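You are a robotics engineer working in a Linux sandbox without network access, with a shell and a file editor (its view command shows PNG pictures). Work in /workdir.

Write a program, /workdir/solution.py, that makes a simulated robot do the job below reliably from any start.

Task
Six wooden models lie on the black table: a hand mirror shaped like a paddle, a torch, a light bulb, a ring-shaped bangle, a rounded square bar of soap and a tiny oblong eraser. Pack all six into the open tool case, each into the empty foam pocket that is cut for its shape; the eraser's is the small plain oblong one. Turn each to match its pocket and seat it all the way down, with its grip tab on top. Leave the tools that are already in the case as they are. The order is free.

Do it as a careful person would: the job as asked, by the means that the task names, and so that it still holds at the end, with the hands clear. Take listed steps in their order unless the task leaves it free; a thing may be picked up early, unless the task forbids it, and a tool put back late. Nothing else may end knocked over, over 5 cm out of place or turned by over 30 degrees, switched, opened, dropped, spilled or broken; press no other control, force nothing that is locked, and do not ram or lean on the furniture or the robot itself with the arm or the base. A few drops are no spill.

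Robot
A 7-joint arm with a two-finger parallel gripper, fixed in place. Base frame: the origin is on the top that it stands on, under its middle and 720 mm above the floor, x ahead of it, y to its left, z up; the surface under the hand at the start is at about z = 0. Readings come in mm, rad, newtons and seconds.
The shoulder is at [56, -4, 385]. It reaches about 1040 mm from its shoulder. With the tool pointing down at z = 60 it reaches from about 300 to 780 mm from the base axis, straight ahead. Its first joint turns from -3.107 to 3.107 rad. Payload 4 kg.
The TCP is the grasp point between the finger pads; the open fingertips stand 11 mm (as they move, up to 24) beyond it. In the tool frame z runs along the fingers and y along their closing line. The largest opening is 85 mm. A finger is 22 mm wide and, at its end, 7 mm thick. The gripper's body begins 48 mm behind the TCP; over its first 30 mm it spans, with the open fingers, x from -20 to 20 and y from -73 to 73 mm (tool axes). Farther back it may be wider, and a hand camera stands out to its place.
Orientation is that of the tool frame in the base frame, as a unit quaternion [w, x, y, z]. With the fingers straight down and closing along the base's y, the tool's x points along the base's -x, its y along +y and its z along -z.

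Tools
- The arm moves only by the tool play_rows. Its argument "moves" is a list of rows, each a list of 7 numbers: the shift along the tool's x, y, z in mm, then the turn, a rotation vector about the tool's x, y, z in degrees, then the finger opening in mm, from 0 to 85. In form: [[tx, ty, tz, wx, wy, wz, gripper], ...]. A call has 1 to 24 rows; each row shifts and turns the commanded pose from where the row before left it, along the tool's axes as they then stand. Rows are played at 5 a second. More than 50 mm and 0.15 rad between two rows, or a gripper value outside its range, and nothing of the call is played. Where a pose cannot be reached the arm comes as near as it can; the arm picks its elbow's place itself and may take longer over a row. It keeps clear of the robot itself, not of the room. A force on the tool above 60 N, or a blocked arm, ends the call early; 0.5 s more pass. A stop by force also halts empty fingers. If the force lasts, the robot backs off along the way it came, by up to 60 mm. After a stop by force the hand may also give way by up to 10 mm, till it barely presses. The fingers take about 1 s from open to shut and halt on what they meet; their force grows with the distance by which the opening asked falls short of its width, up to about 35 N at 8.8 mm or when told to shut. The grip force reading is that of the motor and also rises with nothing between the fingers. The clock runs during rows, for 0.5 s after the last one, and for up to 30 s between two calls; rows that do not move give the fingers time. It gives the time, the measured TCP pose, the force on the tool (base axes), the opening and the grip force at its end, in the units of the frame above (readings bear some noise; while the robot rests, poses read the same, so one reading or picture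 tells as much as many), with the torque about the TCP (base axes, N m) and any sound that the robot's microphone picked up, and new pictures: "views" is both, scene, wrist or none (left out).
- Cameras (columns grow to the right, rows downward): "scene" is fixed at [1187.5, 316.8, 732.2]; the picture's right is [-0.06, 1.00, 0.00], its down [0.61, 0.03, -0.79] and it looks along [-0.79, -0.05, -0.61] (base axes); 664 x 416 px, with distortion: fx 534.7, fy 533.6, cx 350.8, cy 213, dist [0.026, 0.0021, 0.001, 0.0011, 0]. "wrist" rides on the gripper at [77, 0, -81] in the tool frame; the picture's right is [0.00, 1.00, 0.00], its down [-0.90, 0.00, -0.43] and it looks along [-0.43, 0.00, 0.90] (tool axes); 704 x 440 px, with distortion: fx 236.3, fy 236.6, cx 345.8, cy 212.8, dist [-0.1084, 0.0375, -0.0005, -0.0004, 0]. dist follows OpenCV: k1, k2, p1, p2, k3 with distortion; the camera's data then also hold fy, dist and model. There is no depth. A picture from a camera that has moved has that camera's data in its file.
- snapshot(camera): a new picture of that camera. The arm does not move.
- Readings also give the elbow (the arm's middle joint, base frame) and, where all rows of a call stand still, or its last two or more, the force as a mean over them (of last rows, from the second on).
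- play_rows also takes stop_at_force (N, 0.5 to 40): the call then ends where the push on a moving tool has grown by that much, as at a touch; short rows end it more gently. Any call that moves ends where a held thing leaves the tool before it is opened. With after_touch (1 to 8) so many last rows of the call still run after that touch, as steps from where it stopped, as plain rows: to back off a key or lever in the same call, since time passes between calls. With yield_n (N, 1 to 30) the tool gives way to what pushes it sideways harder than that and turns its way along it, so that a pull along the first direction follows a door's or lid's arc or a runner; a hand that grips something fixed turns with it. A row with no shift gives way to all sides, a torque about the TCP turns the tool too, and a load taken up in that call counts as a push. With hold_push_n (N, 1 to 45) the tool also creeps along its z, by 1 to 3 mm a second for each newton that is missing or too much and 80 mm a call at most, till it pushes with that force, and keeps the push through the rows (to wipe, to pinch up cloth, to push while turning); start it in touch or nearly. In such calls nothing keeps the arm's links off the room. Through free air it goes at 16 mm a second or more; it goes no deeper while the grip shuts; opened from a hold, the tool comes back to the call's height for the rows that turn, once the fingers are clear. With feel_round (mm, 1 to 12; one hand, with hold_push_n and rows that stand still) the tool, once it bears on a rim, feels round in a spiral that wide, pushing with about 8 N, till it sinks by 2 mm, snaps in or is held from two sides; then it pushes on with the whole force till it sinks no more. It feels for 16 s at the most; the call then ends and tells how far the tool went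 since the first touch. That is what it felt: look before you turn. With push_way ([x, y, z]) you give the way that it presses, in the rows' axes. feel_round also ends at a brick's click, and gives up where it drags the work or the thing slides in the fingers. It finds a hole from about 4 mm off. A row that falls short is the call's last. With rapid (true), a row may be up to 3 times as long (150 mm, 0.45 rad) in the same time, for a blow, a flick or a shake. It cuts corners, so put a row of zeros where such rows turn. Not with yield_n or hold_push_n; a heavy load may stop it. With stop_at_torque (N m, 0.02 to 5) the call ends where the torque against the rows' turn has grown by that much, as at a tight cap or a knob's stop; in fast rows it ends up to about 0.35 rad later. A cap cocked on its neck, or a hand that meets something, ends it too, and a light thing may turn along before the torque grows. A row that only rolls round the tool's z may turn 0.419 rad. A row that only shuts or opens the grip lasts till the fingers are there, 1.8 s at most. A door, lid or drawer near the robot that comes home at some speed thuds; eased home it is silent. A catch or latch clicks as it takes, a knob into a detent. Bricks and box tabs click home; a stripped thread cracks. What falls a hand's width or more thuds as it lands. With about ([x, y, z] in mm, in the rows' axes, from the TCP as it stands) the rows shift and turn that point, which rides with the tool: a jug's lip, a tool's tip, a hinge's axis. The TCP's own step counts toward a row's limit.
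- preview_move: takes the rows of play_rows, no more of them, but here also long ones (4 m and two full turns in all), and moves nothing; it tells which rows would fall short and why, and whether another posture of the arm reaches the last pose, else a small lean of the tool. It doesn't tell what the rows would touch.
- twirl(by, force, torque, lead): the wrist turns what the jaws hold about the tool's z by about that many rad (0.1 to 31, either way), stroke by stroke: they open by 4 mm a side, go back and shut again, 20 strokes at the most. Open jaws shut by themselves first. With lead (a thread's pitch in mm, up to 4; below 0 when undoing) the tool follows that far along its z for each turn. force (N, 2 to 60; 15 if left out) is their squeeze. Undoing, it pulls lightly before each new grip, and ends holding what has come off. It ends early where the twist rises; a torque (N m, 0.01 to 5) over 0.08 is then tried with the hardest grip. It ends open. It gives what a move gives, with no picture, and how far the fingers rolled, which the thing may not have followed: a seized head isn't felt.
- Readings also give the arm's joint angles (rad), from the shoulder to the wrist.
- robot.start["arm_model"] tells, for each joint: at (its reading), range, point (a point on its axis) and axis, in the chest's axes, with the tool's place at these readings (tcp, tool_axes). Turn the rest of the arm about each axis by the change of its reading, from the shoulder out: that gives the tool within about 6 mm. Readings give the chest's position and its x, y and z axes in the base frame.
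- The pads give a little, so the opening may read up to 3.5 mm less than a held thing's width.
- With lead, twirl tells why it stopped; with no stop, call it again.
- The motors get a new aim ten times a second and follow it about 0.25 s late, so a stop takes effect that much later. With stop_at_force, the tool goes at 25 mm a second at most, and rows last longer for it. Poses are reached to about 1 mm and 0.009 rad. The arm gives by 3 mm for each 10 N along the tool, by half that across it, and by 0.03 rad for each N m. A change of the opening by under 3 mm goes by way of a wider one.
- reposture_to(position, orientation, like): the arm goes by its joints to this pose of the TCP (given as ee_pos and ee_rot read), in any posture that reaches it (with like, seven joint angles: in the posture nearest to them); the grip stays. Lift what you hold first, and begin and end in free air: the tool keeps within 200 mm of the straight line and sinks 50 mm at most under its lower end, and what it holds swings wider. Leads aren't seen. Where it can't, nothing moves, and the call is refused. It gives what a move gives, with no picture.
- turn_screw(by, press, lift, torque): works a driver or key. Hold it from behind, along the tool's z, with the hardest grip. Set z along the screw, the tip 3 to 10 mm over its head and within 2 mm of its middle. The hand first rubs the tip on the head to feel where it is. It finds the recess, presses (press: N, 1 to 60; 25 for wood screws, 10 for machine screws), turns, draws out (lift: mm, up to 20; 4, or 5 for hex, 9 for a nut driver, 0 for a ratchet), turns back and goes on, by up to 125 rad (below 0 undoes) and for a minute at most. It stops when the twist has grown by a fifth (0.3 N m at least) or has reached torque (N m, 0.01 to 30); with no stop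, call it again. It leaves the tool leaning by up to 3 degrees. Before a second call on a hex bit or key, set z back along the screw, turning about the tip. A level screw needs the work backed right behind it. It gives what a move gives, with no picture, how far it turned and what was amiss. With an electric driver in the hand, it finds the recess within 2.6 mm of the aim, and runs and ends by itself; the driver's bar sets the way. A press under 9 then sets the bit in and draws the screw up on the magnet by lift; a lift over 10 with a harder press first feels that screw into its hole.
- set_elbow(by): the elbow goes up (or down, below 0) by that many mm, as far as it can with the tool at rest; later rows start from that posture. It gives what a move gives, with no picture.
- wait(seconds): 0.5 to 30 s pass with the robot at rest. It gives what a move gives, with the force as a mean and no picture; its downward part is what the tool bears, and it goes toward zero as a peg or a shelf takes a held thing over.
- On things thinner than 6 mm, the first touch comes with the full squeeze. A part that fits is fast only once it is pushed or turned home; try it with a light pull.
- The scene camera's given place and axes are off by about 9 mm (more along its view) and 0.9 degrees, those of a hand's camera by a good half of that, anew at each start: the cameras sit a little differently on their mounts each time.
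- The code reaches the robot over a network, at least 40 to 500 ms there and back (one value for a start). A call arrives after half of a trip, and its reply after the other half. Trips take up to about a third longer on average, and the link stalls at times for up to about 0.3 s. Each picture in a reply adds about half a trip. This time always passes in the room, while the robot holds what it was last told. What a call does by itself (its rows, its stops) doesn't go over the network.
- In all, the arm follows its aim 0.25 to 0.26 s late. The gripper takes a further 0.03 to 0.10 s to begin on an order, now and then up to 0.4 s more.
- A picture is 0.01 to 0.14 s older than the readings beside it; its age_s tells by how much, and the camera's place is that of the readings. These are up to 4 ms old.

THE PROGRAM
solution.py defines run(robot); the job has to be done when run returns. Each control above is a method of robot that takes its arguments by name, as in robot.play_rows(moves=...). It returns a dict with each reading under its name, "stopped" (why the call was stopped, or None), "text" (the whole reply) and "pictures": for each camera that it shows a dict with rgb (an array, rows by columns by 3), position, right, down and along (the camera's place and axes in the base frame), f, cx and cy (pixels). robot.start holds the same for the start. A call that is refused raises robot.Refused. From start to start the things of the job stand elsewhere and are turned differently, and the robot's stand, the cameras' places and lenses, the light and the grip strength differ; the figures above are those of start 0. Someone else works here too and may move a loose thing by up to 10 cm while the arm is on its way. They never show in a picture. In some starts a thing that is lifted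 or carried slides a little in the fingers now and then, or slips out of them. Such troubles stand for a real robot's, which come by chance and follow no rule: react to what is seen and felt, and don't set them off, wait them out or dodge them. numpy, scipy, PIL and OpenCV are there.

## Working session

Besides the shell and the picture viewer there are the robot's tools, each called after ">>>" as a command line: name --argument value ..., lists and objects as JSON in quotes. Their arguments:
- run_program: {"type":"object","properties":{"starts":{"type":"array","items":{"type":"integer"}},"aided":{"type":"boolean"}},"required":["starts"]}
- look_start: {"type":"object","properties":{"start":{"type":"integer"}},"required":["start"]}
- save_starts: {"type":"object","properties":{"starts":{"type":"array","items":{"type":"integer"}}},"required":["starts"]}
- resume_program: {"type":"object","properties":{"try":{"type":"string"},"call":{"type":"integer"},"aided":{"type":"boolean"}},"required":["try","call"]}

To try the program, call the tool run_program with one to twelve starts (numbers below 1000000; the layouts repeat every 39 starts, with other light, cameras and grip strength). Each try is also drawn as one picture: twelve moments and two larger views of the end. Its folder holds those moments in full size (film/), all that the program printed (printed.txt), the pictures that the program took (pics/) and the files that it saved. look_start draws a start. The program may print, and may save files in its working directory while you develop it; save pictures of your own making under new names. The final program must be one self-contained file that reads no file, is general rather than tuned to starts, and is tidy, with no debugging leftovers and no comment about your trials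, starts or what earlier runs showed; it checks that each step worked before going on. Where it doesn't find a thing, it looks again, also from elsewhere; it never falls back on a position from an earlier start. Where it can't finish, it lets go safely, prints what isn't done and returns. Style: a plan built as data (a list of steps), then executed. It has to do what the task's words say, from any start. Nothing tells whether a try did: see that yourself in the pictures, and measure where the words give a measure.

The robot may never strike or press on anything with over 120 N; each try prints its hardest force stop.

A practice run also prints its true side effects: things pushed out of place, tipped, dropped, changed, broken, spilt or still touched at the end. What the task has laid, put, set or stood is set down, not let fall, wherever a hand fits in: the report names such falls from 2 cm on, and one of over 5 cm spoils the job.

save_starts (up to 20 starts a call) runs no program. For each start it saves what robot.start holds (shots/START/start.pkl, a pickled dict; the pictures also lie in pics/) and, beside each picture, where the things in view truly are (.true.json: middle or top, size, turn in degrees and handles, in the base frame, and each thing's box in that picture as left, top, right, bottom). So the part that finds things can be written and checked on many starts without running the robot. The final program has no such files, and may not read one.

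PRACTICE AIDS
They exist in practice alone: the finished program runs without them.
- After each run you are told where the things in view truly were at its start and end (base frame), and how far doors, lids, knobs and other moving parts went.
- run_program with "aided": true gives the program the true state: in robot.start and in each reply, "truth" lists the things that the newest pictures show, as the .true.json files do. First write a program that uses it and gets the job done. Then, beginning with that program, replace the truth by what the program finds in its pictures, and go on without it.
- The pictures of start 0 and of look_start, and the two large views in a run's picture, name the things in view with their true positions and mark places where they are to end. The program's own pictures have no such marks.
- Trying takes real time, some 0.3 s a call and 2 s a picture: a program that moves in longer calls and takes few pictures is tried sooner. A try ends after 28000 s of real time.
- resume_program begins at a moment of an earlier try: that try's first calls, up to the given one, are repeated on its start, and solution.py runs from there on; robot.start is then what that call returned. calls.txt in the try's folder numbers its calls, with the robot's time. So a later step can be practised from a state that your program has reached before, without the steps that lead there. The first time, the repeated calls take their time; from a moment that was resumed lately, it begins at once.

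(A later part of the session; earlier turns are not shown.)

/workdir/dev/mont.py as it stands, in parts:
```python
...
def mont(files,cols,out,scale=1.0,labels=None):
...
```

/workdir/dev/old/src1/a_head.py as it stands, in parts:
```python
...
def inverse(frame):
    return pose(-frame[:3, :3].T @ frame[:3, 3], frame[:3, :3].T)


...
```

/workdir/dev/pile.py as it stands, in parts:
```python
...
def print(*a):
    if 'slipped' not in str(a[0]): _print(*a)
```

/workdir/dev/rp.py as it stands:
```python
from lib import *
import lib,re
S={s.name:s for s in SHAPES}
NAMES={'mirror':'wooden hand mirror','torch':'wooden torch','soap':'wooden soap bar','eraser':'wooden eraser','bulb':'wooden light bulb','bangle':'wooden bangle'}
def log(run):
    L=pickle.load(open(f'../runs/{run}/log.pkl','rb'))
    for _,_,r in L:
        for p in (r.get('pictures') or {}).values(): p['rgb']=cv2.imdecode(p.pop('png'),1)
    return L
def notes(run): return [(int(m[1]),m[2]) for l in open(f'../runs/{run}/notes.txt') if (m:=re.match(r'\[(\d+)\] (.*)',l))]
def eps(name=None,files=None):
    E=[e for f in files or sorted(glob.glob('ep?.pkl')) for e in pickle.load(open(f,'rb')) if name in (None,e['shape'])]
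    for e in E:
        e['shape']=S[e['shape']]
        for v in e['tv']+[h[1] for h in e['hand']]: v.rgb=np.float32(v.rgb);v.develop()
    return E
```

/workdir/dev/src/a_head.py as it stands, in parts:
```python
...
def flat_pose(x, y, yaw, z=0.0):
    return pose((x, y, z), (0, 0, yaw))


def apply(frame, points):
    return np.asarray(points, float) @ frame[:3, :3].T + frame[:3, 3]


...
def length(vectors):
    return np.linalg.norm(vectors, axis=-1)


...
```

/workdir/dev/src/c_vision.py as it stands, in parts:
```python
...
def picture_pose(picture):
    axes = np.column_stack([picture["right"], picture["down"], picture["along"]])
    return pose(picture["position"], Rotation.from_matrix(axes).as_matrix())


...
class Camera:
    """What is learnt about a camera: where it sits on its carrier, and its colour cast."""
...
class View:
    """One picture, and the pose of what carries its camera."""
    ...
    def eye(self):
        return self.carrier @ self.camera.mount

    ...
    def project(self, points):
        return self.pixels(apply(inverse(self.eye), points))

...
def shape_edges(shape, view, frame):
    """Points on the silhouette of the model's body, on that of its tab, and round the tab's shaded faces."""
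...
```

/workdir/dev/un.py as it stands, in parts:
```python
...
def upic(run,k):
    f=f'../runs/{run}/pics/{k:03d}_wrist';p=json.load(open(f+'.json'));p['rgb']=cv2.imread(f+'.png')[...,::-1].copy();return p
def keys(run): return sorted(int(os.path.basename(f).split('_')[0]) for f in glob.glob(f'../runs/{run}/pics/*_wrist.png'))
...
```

>>> run_program --starts '[3942,3943,3944,3945,3946,3947,3948,3949,3950,3951,3969]'

```text
start 3942: the program ran to its end; ended at 606 s after 269 calls; force stops 0; side effects: none; picture: runs/046_start3942/film.png
truly, at the start (base frame, mm): wooden hand mirror middle [708.0, 185.0, 18.0], turned -3.0 degrees; mirror pocket top [494.0, -246.0, 189.0], turned 0.0 degrees; wooden bangle middle [13.0, 456.0, 16.0], turned 170.0 degrees; bangle pocket top [486.0, -152.0, 191.0], turned 60.0 degrees; wooden eraser middle [177.0, 447.0, 16.0], turned -61.0 degrees; eraser pocket top [404.0, -197.0, 193.0], turned -90.0 degrees; wooden soap bar middle [341.0, 402.0, 20.0], turned -137.0 degrees; soap pocket top [580.0, -151.0, 185.0], turned -90.0 degrees; wooden light bulb middle [205.0, 336.0, 38.0], turned 97.0 degrees; bulb pocket top [571.0, -71.0, 165.0], turned -128.0 degrees; wooden torch middle [574.0, 374.0, 29.0], turned 168.0 degrees; torch pocket top [642.0, 6.0, 173.0], turned 180.0 degrees; near case latch middle [333.0, 126.0, 168.0], turned to 176.0 degrees (shut 0.0, open 176.0); wooden screwdriver middle [376.0, 5.0, 205.0], turned 180.0 degrees; large wooden spanner middle [388.0, -68.0, 211.0], turned 1.0 degrees
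truly, at the end (base frame, mm): wooden hand mirror middle [495.0, -248.0, 207.0], turned 1.0 degrees; mirror pocket top [494.0, -246.0, 189.0], turned 0.0 degrees; wooden bangle middle [486.0, -152.0, 207.0], turned 60.0 degrees; bangle pocket top [486.0, -152.0, 191.0], turned 60.0 degrees; wooden eraser middle [405.0, -197.0, 208.0], turned -90.0 degrees; eraser pocket top [404.0, -197.0, 193.0], turned -90.0 degrees; wooden soap bar middle [581.0, -152.0, 204.0], turned 91.0 degrees; soap pocket top [580.0, -151.0, 185.0], turned -90.0 degrees; wooden light bulb middle [572.0, -72.0, 203.0], turned -128.0 degrees; bulb pocket top [571.0, -71.0, 165.0], turned -128.0 degrees; wooden torch middle [642.0, 6.0, 201.0], turned -180.0 degrees; torch pocket top [642.0, 6.0, 173.0], turned -180.0 degrees; large wooden spanner middle [388.0, -68.0, 211.0], turned 1.0 degrees; wooden screwdriver middle [376.0, 5.0, 205.0], turned 180.0 degrees; wooden perfume bottle middle [307.0, -204.0, 209.0], turned 92.0 degrees; perfume bottle cap middle [307.0, -241.0, 197.0], turned 90.0 degrees
truly, parts that move: near case latch turns from 0 (shut) to 176 (open) degrees: 176 at the start, 176 to 176 on the way, 176 at the end; far case latch turns from 0 (shut) to 176 (open) degrees: 176 at the start, 176 to 176 on the way, 176 at the end; red sunglasses left temple turns from 88 (shut) to 0 (open) degrees: -0 at the start, -0 to -0 on the way, -0 at the end
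All six models are in their pockets.

start 3943: the program ran to its end; ended at 792 s after 352 calls; force stops 0; side effects: none; picture: runs/046_start3943/film.png
truly, at the start (base frame, mm): wooden hand mirror middle [161.0, 322.0, 18.0], turned -1.0 degrees; mirror pocket top [306.0, 747.0, 189.0], turned -180.0 degrees; wooden bangle middle [474.0, 173.0, 16.0], turned -38.0 degrees; bangle pocket top [314.0, 652.0, 191.0], turned -120.0 degrees; wooden eraser middle [604.0, -46.0, 16.0], turned -176.0 degrees; eraser pocket top [396.0, 697.0, 193.0], turned 90.0 degrees; wooden soap bar middle [350.0, -100.0, 20.0], turned -74.0 degrees; soap pocket top [220.0, 651.0, 185.0], turned 90.0 degrees; wooden light bulb middle [464.0, 326.0, 38.0], turned -176.0 degrees; wooden torch middle [389.0, 32.0, 29.0], turned 6.0 degrees; torch pocket top [158.0, 494.0, 173.0], turned 0.0 degrees; near case latch middle [467.0, 374.0, 168.0], turned to 176.0 degrees (shut 0.0, open 176.0); wooden screwdriver middle [424.0, 495.0, 205.0], turned 0.0 degrees; large wooden spanner middle [412.0, 568.0, 211.0], turned -179.0 degrees
truly, at the end (base frame, mm): wooden hand mirror middle [306.0, 747.0, 207.0], turned -180.0 degrees; mirror pocket top [306.0, 747.0, 189.0], turned -180.0 degrees; wooden bangle middle [313.0, 652.0, 207.0], turned -121.0 degrees; bangle pocket top [314.0, 652.0, 191.0], turned -120.0 degrees; wooden eraser middle [396.0, 698.0, 208.0], turned -90.0 degrees; eraser pocket top [396.0, 697.0, 193.0], turned 90.0 degrees; wooden soap bar middle [219.0, 651.0, 204.0], turned -180.0 degrees; soap pocket top [220.0, 651.0, 185.0], turned 90.0 degrees; wooden light bulb middle [228.0, 572.0, 203.0], turned 52.0 degrees; bulb pocket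 top [229.0, 571.0, 165.0], turned 52.0 degrees; wooden torch middle [158.0, 494.0, 201.0], turned 0.0 degrees; torch pocket top [158.0, 494.0, 173.0], turned 0.0 degrees; wooden screwdriver middle [424.0, 495.0, 205.0], turned 0.0 degrees; large wooden spanner middle [412.0, 568.0, 211.0], turned -179.0 degrees; near case latch middle [467.0, 374.0, 168.0], turned to 176.0 degrees (shut 0.0, open 176.0); far case latch middle [107.0, 374.0, 168.0], turned to 176.0 degrees (shut 0.0, open 176.0)
truly, parts that move: near case latch turns from 0 (shut) to 176 (open) degrees: 176 at the start, 176 to 176 on the way, 176 at the end; far stay arm turns from -4 (shut) to 175 (open) degrees: -0 at the start, -0 to -0 on the way, -0 at the end; far case latch turns from 0 (shut) to 176 (open) degrees: 176 at the start, 176 to 176 on the way, 176 at the end; near stay arm turns from -4 (shut) to 175 (open) degrees: -0 at the start, -0 to -0 on the way, -0 at the end
pack the soap: it slipped out of the fingers
pack the bangle: it slipped out of the fingers
All six models are in their pockets.

start 3944: the program ran to its end; ended at 927 s after 397 calls; force stops 0; side effects: none; picture: runs/046_start3944/film.png
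truly, at the start (base frame, mm): wooden hand mirror middle [547.0, 228.0, 18.0], turned -125.0 degrees; mirror pocket top [877.0, -178.0, 189.0], turned 45.0 degrees; wooden bangle middle [363.0, -266.0, 16.0], turned -32.0 degrees; bangle pocket top [805.0, -117.0, 191.0], turned 105.0 degrees; wooden eraser middle [429.0, 57.0, 16.0], turned -88.0 degrees; eraser pocket top [778.0, -206.0, 193.0], turned -45.0 degrees; wooden soap bar middle [268.0, 306.0, 20.0], turned 131.0 degrees; soap pocket top [870.0, -49.0, 185.0], turned -45.0 degrees; wooden light bulb middle [302.0, -24.0, 38.0], turned -99.0 degrees; wooden torch middle [371.0, 399.0, 29.0], turned 145.0 degrees; torch pocket top [803.0, 105.0, 173.0], turned -135.0 degrees; near case latch middle [500.0, -29.0, 168.0], turned to 176.0 degrees (shut 0.0, open 176.0); wooden screwdriver middle [616.0, -84.0, 205.0], turned -135.0 degrees; large wooden spanner middle [676.0, -127.0, 211.0], turned 46.0 degrees; wooden perfume bottle middle [714.0, -280.0, 209.0], turned 137.0 degrees
truly, at the end (base frame, mm): wooden hand mirror middle [877.0, -178.0, 207.0], turned 45.0 degrees; mirror pocket top [877.0, -178.0, 189.0], turned 45.0 degrees; wooden bangle middle [804.0, -117.0, 207.0], turned 104.0 degrees; bangle pocket top [805.0, -117.0, 191.0], turned 105.0 degrees; wooden eraser middle [779.0, -207.0, 208.0], turned -45.0 degrees; eraser pocket top [778.0, -206.0, 193.0], turned -45.0 degrees; wooden soap bar middle [870.0, -48.0, 204.0], turned 45.0 degrees; soap pocket top [870.0, -49.0, 185.0], turned -45.0 degrees; wooden light bulb middle [808.0, 1.0, 203.0], turned -83.0 degrees; bulb pocket top [807.0, 1.0, 165.0], turned -83.0 degrees; wooden torch middle [803.0, 106.0, 201.0], turned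 -135.0 degrees; torch pocket top [803.0, 105.0, 173.0], turned -135.0 degrees; wooden screwdriver middle [616.0, -84.0, 205.0], turned -135.0 degrees; near case latch middle [500.0, -29.0, 168.0], turned to 176.0 degrees (shut 0.0, open 176.0); large wooden spanner middle [676.0, -127.0, 211.0], turned 46.0 degrees; wooden perfume bottle middle [714.0, -280.0, 209.0], turned 137.0 degrees
truly, parts that move: near case latch turns from 0 (shut) to 176 (open) degrees: 176 at the start, 176 to 176 on the way, 176 at the end; near stay arm turns from -4 (shut) to 175 (open) degrees: -0 at the start, -0 to -0 on the way, -0 at the end; far case latch turns from 0 (shut) to 176 (open) degrees: 176 at the start, 176 to 176 on the way, 176 at the end; red sunglasses right temple turns from 88 (shut) to 0 (open) degrees: 0 at the start, 0 to 0 on the way, 0 at the end; near stay link turns from 0 (shut) to 178 (open) degrees: -0 at the start, -0 to -0 on the way, -0 at the end; tool case lid turns from 0 (shut) to 94 (open) degrees: 93.9 at the start, 93.9 to 93.9 on the way, 93.9 at the end; far stay link turns from 0 (shut) to 178 (open) degrees: -0 at the start, -0 to -0 on the way, -0 at the end
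pack the torch: the fingers shut to 0 mm instead of 7 mm
All six models are in their pockets.

start 3945: the program ran to its end; ended at 556 s after 257 calls; force stops 0; side effects: none; picture: runs/046_start3945/film.png
truly, at the start (base frame, mm): wooden hand mirror middle [443.0, 461.0, 18.0], turned 177.0 degrees; mirror pocket top [494.0, -146.0, 189.0], turned 0.0 degrees; wooden bangle middle [122.0, 460.0, 16.0], turned -103.0 degrees; bangle pocket top [486.0, -52.0, 191.0], turned 60.0 degrees; wooden eraser middle [165.0, 359.0, 16.0], turned 65.0 degrees; eraser pocket top [404.0, -97.0, 193.0], turned -90.0 degrees; wooden soap bar middle [538.0, 576.0, 20.0], turned 70.0 degrees; soap pocket top [580.0, -51.0, 185.0], turned -90.0 degrees; wooden light bulb middle [230.0, 569.0, 38.0], turned 21.0 degrees; bulb pocket top [571.0, 29.0, 165.0], turned -128.0 degrees; wooden torch middle [680.0, 597.0, 29.0], turned 57.0 degrees; torch pocket top [642.0, 106.0, 173.0], turned 180.0 degrees; near case latch middle [333.0, 226.0, 168.0], turned to 176.0 degrees (shut 0.0, open 176.0); wooden screwdriver middle [376.0, 105.0, 205.0], turned 180.0 degrees
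truly, at the end (base frame, mm): wooden hand mirror middle [494.0, -147.0, 207.0], turned 0.0 degrees; mirror pocket top [494.0, -146.0, 189.0], turned 0.0 degrees; wooden bangle middle [486.0, -52.0, 207.0], turned 60.0 degrees; bangle pocket top [486.0, -52.0, 191.0], turned 60.0 degrees; wooden eraser middle [404.0, -97.0, 208.0], turned -90.0 degrees; eraser pocket top [404.0, -97.0, 193.0], turned -90.0 degrees; wooden soap bar middle [581.0, -50.0, 204.0], turned -90.0 degrees; soap pocket top [580.0, -51.0, 185.0], turned -90.0 degrees; wooden light bulb middle [573.0, 28.0, 203.0], turned -128.0 degrees; bulb pocket top [571.0, 29.0, 165.0], turned -128.0 degrees; wooden torch middle [643.0, 106.0, 201.0], turned -180.0 degrees; torch pocket top [642.0, 106.0, 173.0], turned -180.0 degrees; large wooden spanner middle [388.0, 32.0, 211.0], turned 1.0 degrees; wooden screwdriver middle [376.0, 105.0, 205.0], turned 180.0 degrees; wooden perfume bottle middle [307.0, -104.0, 209.0], turned 92.0 degrees; perfume bottle cap middle [307.0, -141.0, 197.0], turned 90.0 degrees
truly, parts that move: near case latch turns from 0 (shut) to 176 (open) degrees: 176 at the start, 176 to 176 on the way, 176 at the end; far case latch turns from 0 (shut) to 176 (open) degrees: 176 at the start, 176 to 176 on the way, 176 at the end; near stay arm turns from -4 (shut) to 175 (open) degrees: -0 at the start, -0 to -0 on the way, -0 at the end
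All six models are in their pockets.

start 3946: the program ran to its end; ended at 667 s after 270 calls; force stops 0; side effects: none; picture: runs/046_start3946/film.png
truly, at the start (base frame, mm): wooden hand mirror middle [465.0, 390.0, 18.0], turned 120.0 degrees; mirror pocket top [494.0, -47.0, 189.0], turned 0.0 degrees; wooden bangle middle [30.0, 636.0, 16.0], turned -3.0 degrees; bangle pocket top [486.0, 48.0, 191.0], turned 60.0 degrees; wooden eraser middle [232.0, 597.0, 16.0], turned 115.0 degrees; eraser pocket top [404.0, 3.0, 193.0], turned -90.0 degrees; wooden soap bar middle [498.0, 712.0, 20.0], turned -173.0 degrees; soap pocket top [580.0, 49.0, 185.0], turned -90.0 degrees; wooden light bulb middle [218.0, 390.0, 38.0], turned -32.0 degrees; bulb pocket top [571.0, 129.0, 165.0], turned -128.0 degrees; wooden torch middle [435.0, 589.0, 29.0], turned -6.0 degrees; torch pocket top [642.0, 206.0, 173.0], turned 180.0 degrees; large wooden spanner middle [388.0, 132.0, 211.0], turned 1.0 degrees; wooden screwdriver middle [376.0, 205.0, 205.0], turned 180.0 degrees; wooden perfume bottle middle [307.0, -4.0, 209.0], turned 92.0 degrees; perfume bottle cap middle [307.0, -41.0, 197.0], turned 90.0 degrees
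truly, at the end (base frame, mm): wooden hand mirror middle [494.0, -47.0, 207.0], turned 0.0 degrees; mirror pocket top [494.0, -47.0, 189.0], turned 0.0 degrees; wooden bangle middle [486.0, 48.0, 207.0], turned 60.0 degrees; bangle pocket top [486.0, 48.0, 191.0], turned 60.0 degrees; wooden eraser middle [405.0, 2.0, 208.0], turned 90.0 degrees; eraser pocket top [404.0, 3.0, 193.0], turned -90.0 degrees; wooden soap bar middle [580.0, 49.0, 204.0], turned 0.0 degrees; soap pocket top [580.0, 49.0, 185.0], turned -90.0 degrees; wooden light bulb middle [572.0, 129.0, 203.0], turned -128.0 degrees; bulb pocket top [571.0, 129.0, 165.0], turned -128.0 degrees; wooden torch middle [642.0, 206.0, 201.0], turned 180.0 degrees; torch pocket top [642.0, 206.0, 173.0], turned 180.0 degrees; large wooden spanner middle [388.0, 132.0, 211.0], turned 1.0 degrees; wooden screwdriver middle [376.0, 205.0, 205.0], turned 180.0 degrees; near case latch middle [333.0, 326.0, 168.0], turned to 176.0 degrees (shut 0.0, open 176.0); wooden perfume bottle middle [307.0, -4.0, 209.0], turned 92.0 degrees
truly, parts that move: far case latch turns from 0 (shut) to 176 (open) degrees: 176 at the start, 176 to 176 on the way, 176 at the end; near case latch turns from 0 (shut) to 176 (open) degrees: 176 at the start, 176 to 176 on the way, 176 at the end; red sunglasses left temple turns from 88 (shut) to 0 (open) degrees: -0 at the start, -0 to -0 on the way, -0 at the end; near stay arm turns from -4 (shut) to 175 (open) degrees: -0 at the start, -0 to -0 on the way, -0 at the end
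pack the bangle: it slipped out of the fingers
All six models are in their pockets.

start 3947: the program ran to its end; ended at 754 s after 343 calls; force stops 0; side effects: none; picture: runs/046_start3947/film.png
truly, at the start (base frame, mm): wooden hand mirror middle [659.0, 367.0, 18.0], turned -67.0 degrees; mirror pocket top [877.0, -179.0, 189.0], turned 45.0 degrees; wooden bangle middle [138.0, -269.0, 16.0], turned 46.0 degrees; bangle pocket top [805.0, -117.0, 191.0], turned 105.0 degrees; wooden eraser middle [235.0, 248.0, 16.0], turned -145.0 degrees; eraser pocket top [778.0, -207.0, 193.0], turned -45.0 degrees; wooden soap bar middle [346.0, -54.0, 20.0], turned -165.0 degrees; soap pocket top [870.0, -50.0, 185.0], turned -45.0 degrees; wooden light bulb middle [429.0, 2.0, 38.0], turned -45.0 degrees; bulb pocket top [807.0, 0.0, 165.0], turned -83.0 degrees; wooden torch middle [298.0, 477.0, 29.0], turned -92.0 degrees; torch pocket top [803.0, 104.0, 173.0], turned -135.0 degrees; near case latch middle [500.0, -29.0, 168.0], turned to 176.0 degrees (shut 0.0, open 176.0); wooden screwdriver middle [616.0, -84.0, 205.0], turned -135.0 degrees; large wooden spanner middle [676.0, -128.0, 211.0], turned 46.0 degrees; wooden perfume bottle middle [714.0, -281.0, 209.0], turned 137.0 degrees
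truly, at the end (base frame, mm): wooden hand mirror middle [877.0, -179.0, 207.0], turned 45.0 degrees; mirror pocket top [877.0, -179.0, 189.0], turned 45.0 degrees; wooden bangle middle [805.0, -117.0, 207.0], turned 105.0 degrees; bangle pocket top [805.0, -117.0, 191.0], turned 105.0 degrees; wooden eraser middle [778.0, -206.0, 208.0], turned -45.0 degrees; eraser pocket top [778.0, -207.0, 193.0], turned -45.0 degrees; wooden soap bar middle [870.0, -50.0, 204.0], turned -45.0 degrees; soap pocket top [870.0, -50.0, 185.0], turned -45.0 degrees; wooden light bulb middle [809.0, 0.0, 203.0], turned -83.0 degrees; bulb pocket top [807.0, 0.0, 165.0], turned -83.0 degrees; wooden torch middle [802.0, 105.0, 201.0], turned -135.0 degrees; torch pocket top [803.0, 104.0, 173.0], turned -135.0 degrees; wooden screwdriver middle [616.0, -84.0, 205.0], turned -135.0 degrees; near case latch middle [500.0, -29.0, 168.0], turned to 176.0 degrees (shut 0.0, open 176.0); large wooden spanner middle [676.0, -128.0, 211.0], turned 46.0 degrees; wooden perfume bottle middle [714.0, -281.0, 209.0], turned 137.0 degrees
truly, parts that move: near case latch turns from 0 (shut) to 176 (open) degrees: 176 at the start, 176 to 176 on the way, 176 at the end; far case latch turns from 0 (shut) to 176 (open) degrees: 176 at the start, 176 to 176 on the way, 176 at the end; near stay arm turns from -4 (shut) to 175 (open) degrees: -0 at the start, -0 to -0 on the way, -0 at the end; red sunglasses right temple turns from 88 (shut) to 0 (open) degrees: 0 at the start, 0 to 0 on the way, 0 at the end; red sunglasses left temple turns from 88 (shut) to 0 (open) degrees: -0 at the start, -0 to -0 on the way, -0 at the end; far stay arm turns from -4 (shut) to 175 (open) degrees: -0 at the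 start, -0 to -0 on the way, -0 at the end; far stay link turns from 0 (shut) to 178 (open) degrees: -0 at the start, -0 to -0 on the way, -0 at the end
All six models are in their pockets.

start 3948: the program ran to its end; ended at 652 s after 282 calls; force stops 0; side effects: none; picture: runs/046_start3948/film.png
truly, at the start (base frame, mm): wooden hand mirror middle [475.0, -142.0, 18.0], turned 143.0 degrees; mirror pocket top [494.0, -547.0, 189.0], turned 0.0 degrees; wooden bangle middle [116.0, -292.0, 16.0], turned 92.0 degrees; bangle pocket top [486.0, -452.0, 191.0], turned 60.0 degrees; wooden eraser middle [184.0, 285.0, 16.0], turned 72.0 degrees; eraser pocket top [404.0, -497.0, 193.0], turned -90.0 degrees; wooden soap bar middle [363.0, 182.0, 20.0], turned -37.0 degrees; soap pocket top [580.0, -451.0, 185.0], turned -90.0 degrees; wooden light bulb middle [285.0, -83.0, 38.0], turned 102.0 degrees; bulb pocket top [571.0, -371.0, 165.0], turned -128.0 degrees; wooden torch middle [619.0, 143.0, 29.0], turned 70.0 degrees; torch pocket top [642.0, -294.0, 173.0], turned 180.0 degrees; near case latch middle [333.0, -174.0, 168.0], turned to 176.0 degrees (shut 0.0, open 176.0); wooden screwdriver middle [376.0, -295.0, 205.0], turned 180.0 degrees; far case latch middle [693.0, -174.0, 168.0], turned to 176.0 degrees (shut 0.0, open 176.0)
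truly, at the end (base frame, mm): wooden hand mirror middle [493.0, -547.0, 207.0], turned 0.0 degrees; mirror pocket top [494.0, -547.0, 189.0], turned 0.0 degrees; wooden bangle middle [485.0, -452.0, 207.0], turned 60.0 degrees; bangle pocket top [486.0, -452.0, 191.0], turned 60.0 degrees; wooden eraser middle [405.0, -497.0, 208.0], turned -90.0 degrees; eraser pocket top [404.0, -497.0, 193.0], turned -90.0 degrees; wooden soap bar middle [580.0, -451.0, 204.0], turned 180.0 degrees; soap pocket top [580.0, -451.0, 185.0], turned -90.0 degrees; wooden light bulb middle [572.0, -373.0, 203.0], turned -129.0 degrees; bulb pocket top [571.0, -371.0, 165.0], turned -128.0 degrees; wooden torch middle [642.0, -295.0, 201.0], turned -180.0 degrees; torch pocket top [642.0, -294.0, 173.0], turned 180.0 degrees; large wooden spanner middle [387.0, -368.0, 211.0], turned 1.0 degrees; wooden screwdriver middle [376.0, -295.0, 205.0], turned 180.0 degrees; near case latch middle [333.0, -174.0, 168.0], turned to 176.0 degrees (shut 0.0, open 176.0); wooden perfume bottle middle [306.0, -504.0, 209.0], turned 92.0 degrees
truly, parts that move: near case latch turns from 0 (shut) to 176 (open) degrees: 176 at the start, 176 to 176 on the way, 176 at the end; far case latch turns from 0 (shut) to 176 (open) degrees: 176 at the start, 176 to 176 on the way, 176 at the end; near stay arm turns from -4 (shut) to 175 (open) degrees: -0 at the start, -0 to -0 on the way, -0 at the end; red sunglasses left temple turns from 88 (shut) to 0 (open) degrees: -0 at the start, -0 to -0 on the way, -0 at the end; red sunglasses right temple turns from 88 (shut) to 0 (open) degrees: 0 at the start, 0 to 0 on the way, 0 at the end; far stay arm turns from -4 (shut) to 175 (open) degrees: -0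 at the start, -0 to -0 on the way, -0 at the end; near stay link turns from 0 (shut) to 178 (open) degrees: -0 at the start, -0 to -0 on the way, -0 at the end; tool case lid turns from 0 (shut) to 94 (open) degrees: 93.9 at the start, 93.9 to 93.9 on the way, 93.9 at the end
All six models are in their pockets.

start 3949: the program ran to its end; ended at 636 s after 289 calls; force stops 0; side effects: none; picture: runs/046_start3949/film.png
truly, at the start (base frame, mm): wooden hand mirror middle [603.0, -687.0, 18.0], turned 9.0 degrees; mirror pocket top [54.0, -494.0, 189.0], turned -90.0 degrees; wooden bangle middle [502.0, 80.0, 16.0], turned 159.0 degrees; bangle pocket top [148.0, -486.0, 191.0], turned -30.0 degrees; wooden eraser middle [791.0, -351.0, 16.0], turned -80.0 degrees; eraser pocket top [103.0, -404.0, 193.0], turned 180.0 degrees; wooden soap bar middle [884.0, -303.0, 20.0], turned 31.0 degrees; soap pocket top [149.0, -580.0, 185.0], turned 180.0 degrees; wooden light bulb middle [542.0, -288.0, 38.0], turned -68.0 degrees; bulb pocket top [229.0, -571.0, 165.0], turned 142.0 degrees; wooden torch middle [825.0, -530.0, 29.0], turned 165.0 degrees; torch pocket top [306.0, -642.0, 173.0], turned 90.0 degrees; near stay link middle [-66.0, -192.0, 357.0], turned to -0.0 degrees (shut 0.0, open 178.0); near stay arm middle [56.0, -188.0, 262.0], turned to -0.0 degrees (shut -4.0, open 175.0); perfume bottle cap middle [59.0, -307.0, 197.0], turned 0.0 degrees; wooden perfume bottle middle [96.0, -307.0, 209.0], turned 2.0 degrees
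truly, at the end (base frame, mm): wooden hand mirror middle [54.0, -494.0, 207.0], turned -90.0 degrees; mirror pocket top [54.0, -494.0, 189.0], turned -90.0 degrees; wooden bangle middle [148.0, -485.0, 207.0], turned -30.0 degrees; bangle pocket top [148.0, -486.0, 191.0], turned -30.0 degrees; wooden eraser middle [104.0, -405.0, 208.0], turned 0.0 degrees; eraser pocket top [103.0, -404.0, 193.0], turned -180.0 degrees; wooden soap bar middle [150.0, -580.0, 204.0], turned 0.0 degrees; soap pocket top [149.0, -580.0, 185.0], turned -180.0 degrees; wooden light bulb middle [229.0, -572.0, 203.0], turned 142.0 degrees; bulb pocket top [229.0, -571.0, 165.0], turned 142.0 degrees; wooden torch middle [307.0, -643.0, 201.0], turned 90.0 degrees; torch pocket top [306.0, -642.0, 173.0], turned 90.0 degrees; wooden screwdriver middle [305.0, -376.0, 205.0], turned 90.0 degrees; near case latch middle [426.0, -333.0, 168.0], turned to 176.0 degrees (shut 0.0, open 176.0); large wooden spanner middle [232.0, -388.0, 211.0], turned -89.0 degrees; wooden perfume bottle middle [96.0, -307.0, 209.0], turned 2.0 degrees
truly, parts that move: near stay link turns from 0 (shut) to 178 (open) degrees: -0 at the start, -0 to -0 on the way, -0 at the end; near stay arm turns from -4 (shut) to 175 (open) degrees: -0 at the start, -0 to -0 on the way, -0 at the end; tool case lid turns from 0 (shut) to 94 (open) degrees: 93.9 at the start, 93.9 to 93.9 on the way, 93.9 at the end; near case latch turns from 0 (shut) to 176 (open) degrees: 176 at the start, 176 to 176 on the way, 176 at the end; far case latch turns from 0 (shut) to 176 (open) degrees: 176 at the start, 176 to 176 on the way, 176 at the end
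pack the bangle: the fingers shut to 0 mm instead of 7 mm
All six models are in their pockets.

start 3950: the program ran to its end; ended at 724 s after 326 calls; force stops 0; side effects: none; picture: runs/046_start3950/film.png
truly, at the start (base frame, mm): wooden hand mirror middle [221.0, 315.0, 18.0], turned -43.0 degrees; mirror pocket top [306.0, 747.0, 189.0], turned -180.0 degrees; wooden bangle middle [798.0, 309.0, 16.0], turned -20.0 degrees; bangle pocket top [314.0, 652.0, 191.0], turned -120.0 degrees; wooden eraser middle [500.0, 338.0, 16.0], turned -91.0 degrees; eraser pocket top [396.0, 697.0, 193.0], turned 90.0 degrees; wooden soap bar middle [521.0, 134.0, 20.0], turned -87.0 degrees; soap pocket top [220.0, 651.0, 185.0], turned 90.0 degrees; wooden light bulb middle [564.0, 26.0, 38.0], turned -21.0 degrees; wooden torch middle [384.0, -99.0, 29.0], turned -74.0 degrees; torch pocket top [158.0, 494.0, 173.0], turned 0.0 degrees; near case latch middle [467.0, 374.0, 168.0], turned to 176.0 degrees (shut 0.0, open 176.0)
truly, at the end (base frame, mm): wooden hand mirror middle [306.0, 747.0, 207.0], turned 180.0 degrees; mirror pocket top [306.0, 747.0, 189.0], turned -180.0 degrees; wooden bangle middle [313.0, 650.0, 207.0], turned -120.0 degrees; bangle pocket top [314.0, 652.0, 191.0], turned -120.0 degrees; wooden eraser middle [396.0, 696.0, 208.0], turned -90.0 degrees; eraser pocket top [396.0, 697.0, 193.0], turned 90.0 degrees; wooden soap bar middle [220.0, 652.0, 204.0], turned 0.0 degrees; soap pocket top [220.0, 651.0, 185.0], turned 90.0 degrees; wooden light bulb middle [228.0, 573.0, 203.0], turned 52.0 degrees; bulb pocket top [229.0, 571.0, 165.0], turned 52.0 degrees; wooden torch middle [158.0, 494.0, 201.0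], turned 0.0 degrees; torch pocket top [158.0, 494.0, 173.0], turned 0.0 degrees; wooden screwdriver middle [424.0, 495.0, 205.0], turned 0.0 degrees; large wooden spanner middle [412.0, 568.0, 211.0], turned -179.0 degrees; near case latch middle [467.0, 374.0, 168.0], turned to 176.0 degrees (shut 0.0, open 176.0); far case latch middle [107.0, 374.0, 168.0], turned to 176.0 degrees (shut 0.0, open 176.0)
truly, parts that move: near case latch turns from 0 (shut) to 176 (open) degrees: 176 at the start, 176 to 176 on the way, 176 at the end; far case latch turns from 0 (shut) to 176 (open) degrees: 176 at the start, 176 to 176 on the way, 176 at the end; near stay arm turns from -4 (shut) to 175 (open) degrees: -0 at the start, -0 to -0 on the way, -0 at the end; near stay link turns from 0 (shut) to 178 (open) degrees: -0 at the start, -0 to -0 on the way, -0 at the end; tool case lid turns from 0 (shut) to 94 (open) degrees: 93.9 at the start, 93.9 to 93.9 on the way, 93.9 at the end; far stay arm turns from -4 (shut) to 175 (open) degrees: -0 at the start, -0 to -0 on the way, -0 at the end
pack the mirror: it slipped out of the fingers
All six models are in their pockets.

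start 3951: the program ran to its end; ended at 668 s after 292 calls; force stops 0; side effects: none; picture: runs/046_start3951/film.png
truly, at the start (base frame, mm): wooden hand mirror middle [626.0, 340.0, 18.0], turned 109.0 degrees; mirror pocket top [494.0, -47.0, 189.0], turned 0.0 degrees; wooden bangle middle [269.0, 661.0, 16.0], turned -127.0 degrees; bangle pocket top [486.0, 48.0, 191.0], turned 60.0 degrees; wooden eraser middle [171.0, 796.0, 16.0], turned -157.0 degrees; eraser pocket top [404.0, 3.0, 193.0], turned -90.0 degrees; wooden soap bar middle [388.0, 761.0, 20.0], turned -100.0 degrees; soap pocket top [580.0, 49.0, 185.0], turned -90.0 degrees; wooden light bulb middle [274.0, 543.0, 38.0], turned 100.0 degrees; bulb pocket top [571.0, 129.0, 165.0], turned -128.0 degrees; wooden torch middle [519.0, 632.0, 29.0], turned -55.0 degrees; torch pocket top [642.0, 206.0, 173.0], turned 180.0 degrees; near stay link middle [192.0, -166.0, 357.0], turned to -0.0 degrees (shut 0.0, open 178.0); near stay arm middle [188.0, -44.0, 262.0], turned to -0.0 degrees (shut -4.0, open 175.0); wooden perfume bottle middle [307.0, -4.0, 209.0], turned 92.0 degrees; perfume bottle cap middle [307.0, -41.0, 197.0], turned 90.0 degrees
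truly, at the end (base frame, mm): wooden hand mirror middle [494.0, -46.0, 207.0], turned 0.0 degrees; mirror pocket top [494.0, -47.0, 189.0], turned 0.0 degrees; wooden bangle middle [486.0, 48.0, 207.0], turned 60.0 degrees; bangle pocket top [486.0, 48.0, 191.0], turned 60.0 degrees; wooden eraser middle [404.0, 3.0, 208.0], turned -90.0 degrees; eraser pocket top [404.0, 3.0, 193.0], turned -90.0 degrees; wooden soap bar middle [580.0, 50.0, 204.0], turned 91.0 degrees; soap pocket top [580.0, 49.0, 185.0], turned -90.0 degrees; wooden light bulb middle [571.0, 128.0, 203.0], turned -128.0 degrees; bulb pocket top [571.0, 129.0, 165.0], turned -128.0 degrees; wooden torch middle [642.0, 205.0, 201.0], turned 180.0 degrees; torch pocket top [642.0, 206.0, 173.0], turned 180.0 degrees; wooden screwdriver middle [376.0, 205.0, 205.0], turned 180.0 degrees; large wooden spanner middle [388.0, 132.0, 211.0], turned 1.0 degrees; near case latch middle [333.0, 326.0, 168.0], turned to 176.0 degrees (shut 0.0, open 176.0); tool case middle [513.0, 73.0, 135.0], turned -90.0 degrees
truly, parts that move: near stay link turns from 0 (shut) to 178 (open) degrees: -0 at the start, -0 to -0 on the way, -0 at the end; near stay arm turns from -4 (shut) to 175 (open) degrees: -0 at the start, -0 to -0 on the way, -0 at the end; tool case lid turns from 0 (shut) to 94 (open) degrees: 93.9 at the start, 93.9 to 93.9 on the way, 93.9 at the end; near case latch turns from 0 (shut) to 176 (open) degrees: 176 at the start, 176 to 176 on the way, 176 at the end; far case latch turns from 0 (shut) to 176 (open) degrees: 176 at the start, 176 to 176 on the way, 176 at the end
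pack the bulb: it slipped out of the fingers
All six models are in their pockets.

start 3969: the program ran to its end; ended at 638 s after 270 calls; force stops 0; side effects: none; picture: runs/046_start3969/film.png
truly, at the start (base frame, mm): wooden hand mirror middle [659.0, 332.0, 18.0], turned 68.0 degrees; mirror pocket top [494.0, -147.0, 189.0], turned 0.0 degrees; wooden bangle middle [224.0, 587.0, 16.0], turned 175.0 degrees; bangle pocket top [486.0, -52.0, 191.0], turned 60.0 degrees; wooden eraser middle [201.0, 268.0, 16.0], turned -151.0 degrees; eraser pocket top [404.0, -97.0, 193.0], turned -90.0 degrees; wooden soap bar middle [288.0, 450.0, 20.0], turned 85.0 degrees; soap pocket top [580.0, -51.0, 185.0], turned -90.0 degrees; wooden light bulb middle [305.0, 351.0, 38.0], turned -120.0 degrees; bulb pocket top [571.0, 29.0, 165.0], turned -128.0 degrees; wooden torch middle [559.0, 667.0, 29.0], turned 30.0 degrees; torch pocket top [642.0, 106.0, 173.0], turned 180.0 degrees; near case latch middle [333.0, 226.0, 168.0], turned to 176.0 degrees (shut 0.0, open 176.0); wooden screwdriver middle [376.0, 105.0, 205.0], turned 180.0 degrees; large wooden spanner middle [388.0, 32.0, 211.0], turned 1.0 degrees
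truly, at the end (base frame, mm): wooden hand mirror middle [493.0, -149.0, 207.0], turned 0.0 degrees; mirror pocket top [494.0, -147.0, 189.0], turned 0.0 degrees; wooden bangle middle [486.0, -52.0, 207.0], turned 60.0 degrees; bangle pocket top [486.0, -52.0, 191.0], turned 60.0 degrees; wooden eraser middle [404.0, -97.0, 208.0], turned 90.0 degrees; eraser pocket top [404.0, -97.0, 193.0], turned -90.0 degrees; wooden soap bar middle [580.0, -52.0, 204.0], turned 0.0 degrees; soap pocket top [580.0, -51.0, 185.0], turned -90.0 degrees; wooden light bulb middle [572.0, 27.0, 203.0], turned -128.0 degrees; bulb pocket top [571.0, 29.0, 165.0], turned -128.0 degrees; wooden torch middle [642.0, 105.0, 201.0], turned -180.0 degrees; torch pocket top [642.0, 106.0, 173.0], turned 180.0 degrees; large wooden spanner middle [388.0, 32.0, 211.0], turned 1.0 degrees; wooden screwdriver middle [376.0, 105.0, 205.0], turned 180.0 degrees; wooden perfume bottle middle [307.0, -104.0, 209.0], turned 92.0 degrees; perfume bottle cap middle [306.0, -141.0, 197.0], turned 90.0 degrees
truly, parts that move: near case latch turns from 0 (shut) to 176 (open) degrees: 176 at the start, 176 to 176 on the way, 176 at the end; far case latch turns from 0 (shut) to 176 (open) degrees: 176 at the start, 176 to 176 on the way, 176 at the end; near stay arm turns from -4 (shut) to 175 (open) degrees: -0 at the start, -0 to -0 on the way, -0 at the end
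All six models are in their pockets.
```

```bash
cd /workdir/dev; cat > t66.py <<'E'
from un import *
ims=[];lab=[]
for run,name,(x,y,yaw) in (('046_start3944','torch',(371,399,145)),('046_start3949','bangle',(502,80,159)),('041_start3941','torch',(296,455,24))):
    sh=S[name];fr=flat_pose(x,y,np.radians(yaw));got=[]
    for k in keys(run):
        p=upic(run,k);v=View(p,Camera(np.eye(4)),picture_pose(p))
        c=apply(inverse(v.eye),apply(fr,sh.centre))
        if k>45 and length(c)<260 and c[2]>0.85*length(c): got.append((k,v,length(c)))
    print(run,[(k,int(d)) for k,_,d in got])
    for k,v,_ in got[1:5]:
        im=np.uint8(v.rgb.clip(0,255)[...,::-1]).copy()
        for p,d,l in shape_edges(sh,v,fr):
            if len(p):
                for q in v.project(apply(fr,p)): cv2.circle(im,tuple(int(x) for x in q+.5),1,(0,255,0),-1)
        ims.append(im);lab.append(f'{run[-4:]} {k}')
mont(ims,4,'m1.png',0.55,lab)
E
python t66.py
```

```text
046_start3944 [(129, 228), (133, 227), (136, 182), (143, 227), (148, 226), (152, 227), (159, 164), (189, 238), (196, 147), (200, 128), (289, 237)]
046_start3949 [(230, 205), (235, 205), (243, 194), (250, 207), (254, 206), (260, 182), (264, 173)]
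041_start3941 [(88, 237), (92, 236), (97, 201), (107, 236), (110, 236), (114, 227), (119, 223), (141, 255)]
```

View /workdir/dev/m1.png

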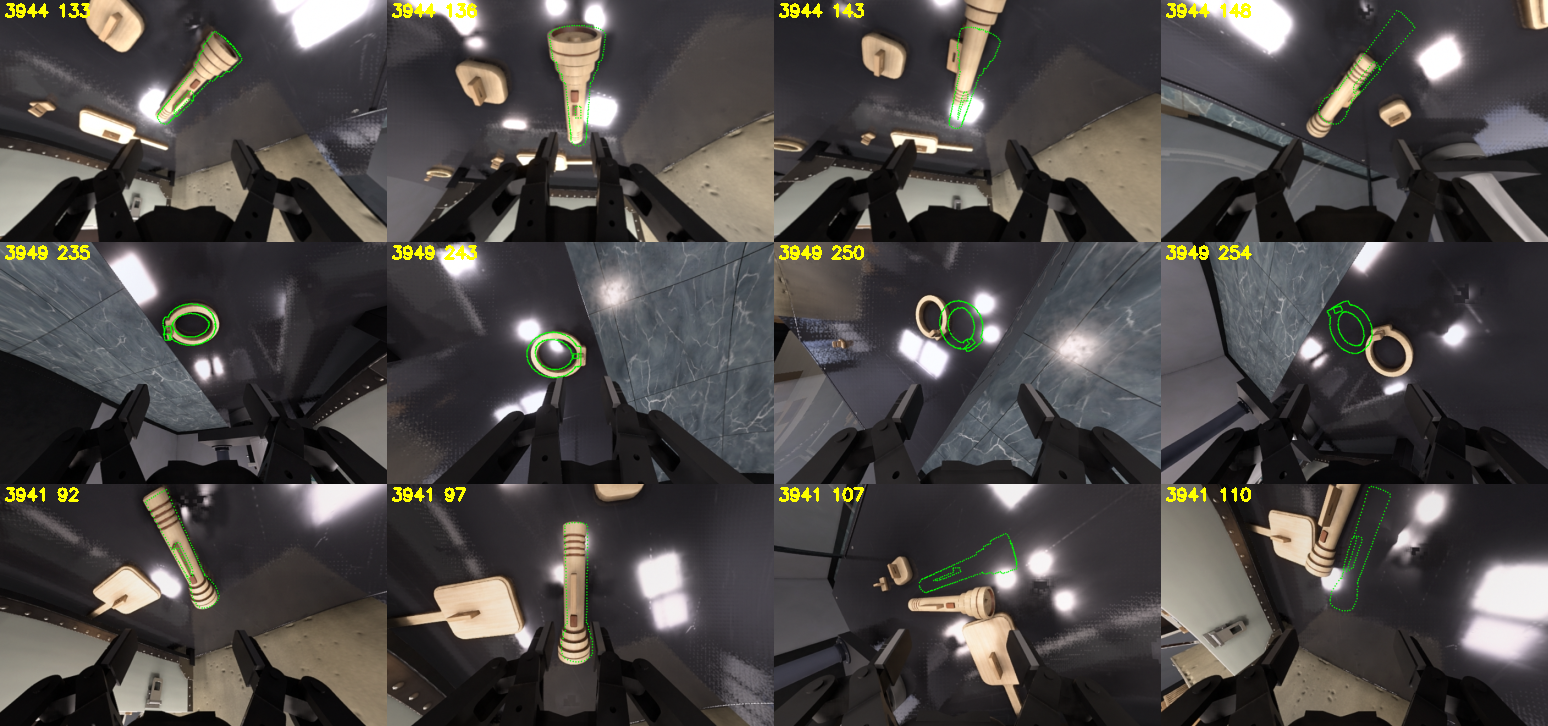

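View /workdir/runs/046_start3943/film.png

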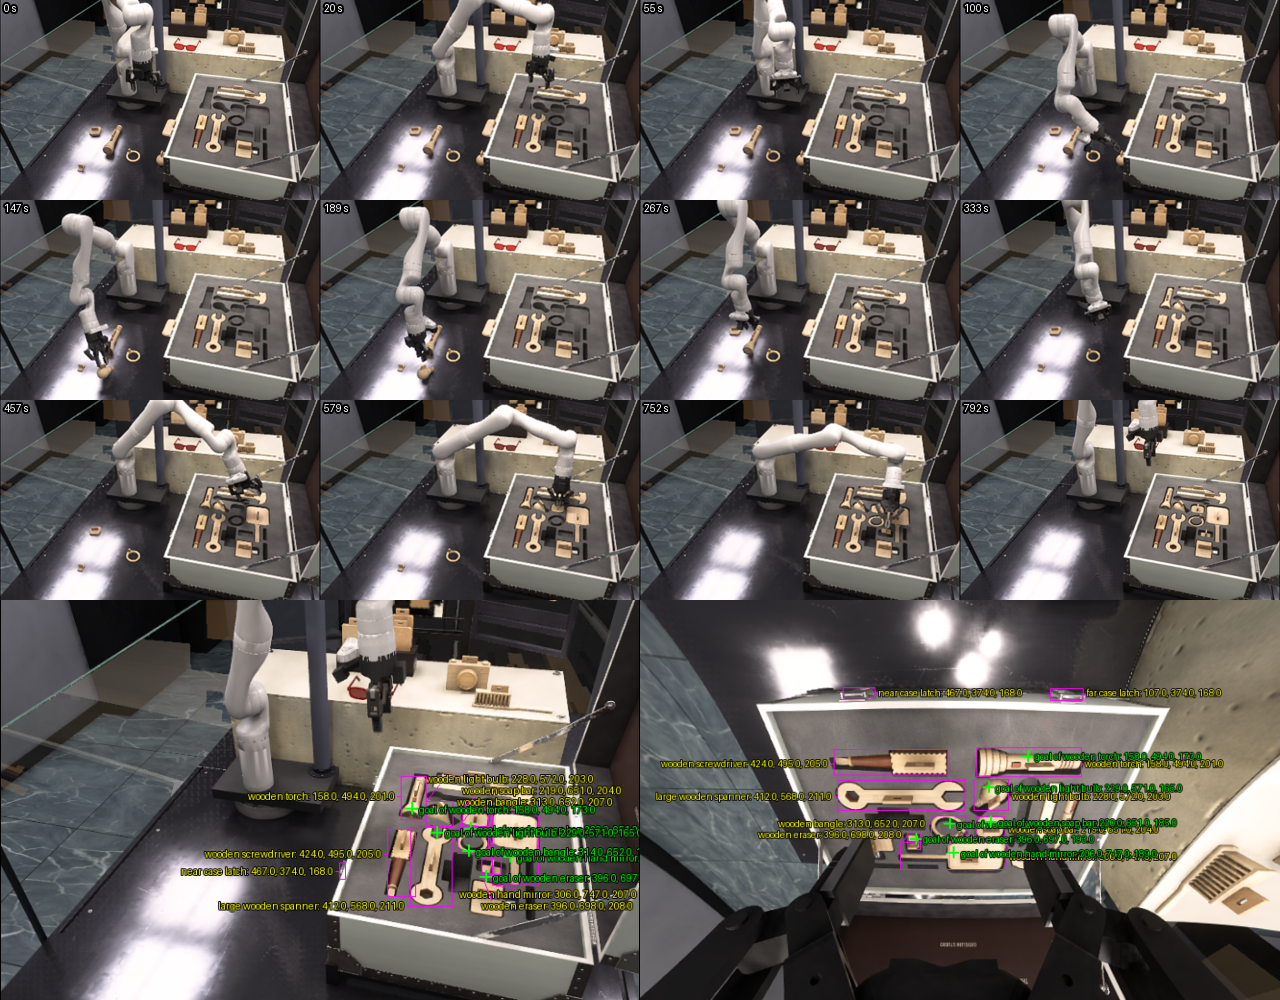

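```bash
cd /workdir; md5sum solution.py runs/046_start3969/solution.py; grep -nE "open\(|truth|pickle|imwrite|TODO|debug" solution.py; cat runs/046_*/printed.txt | sort | uniq -c
```

```text
4ca71dd050f2d863fd215d4ad853481a  solution.py
4ca71dd050f2d863fd215d4ad853481a  runs/046_start3969/solution.py
     11 All six models are in their pockets.
      2 pack the bangle: it slipped out of the fingers
      1 pack the bangle: the fingers shut to 0 mm instead of 7 mm
      1 pack the bulb: it slipped out of the fingers
      1 pack the mirror: it slipped out of the fingers
      1 pack the soap: it slipped out of the fingers
      1 pack the torch: the fingers shut to 0 mm instead of 7 mm
```

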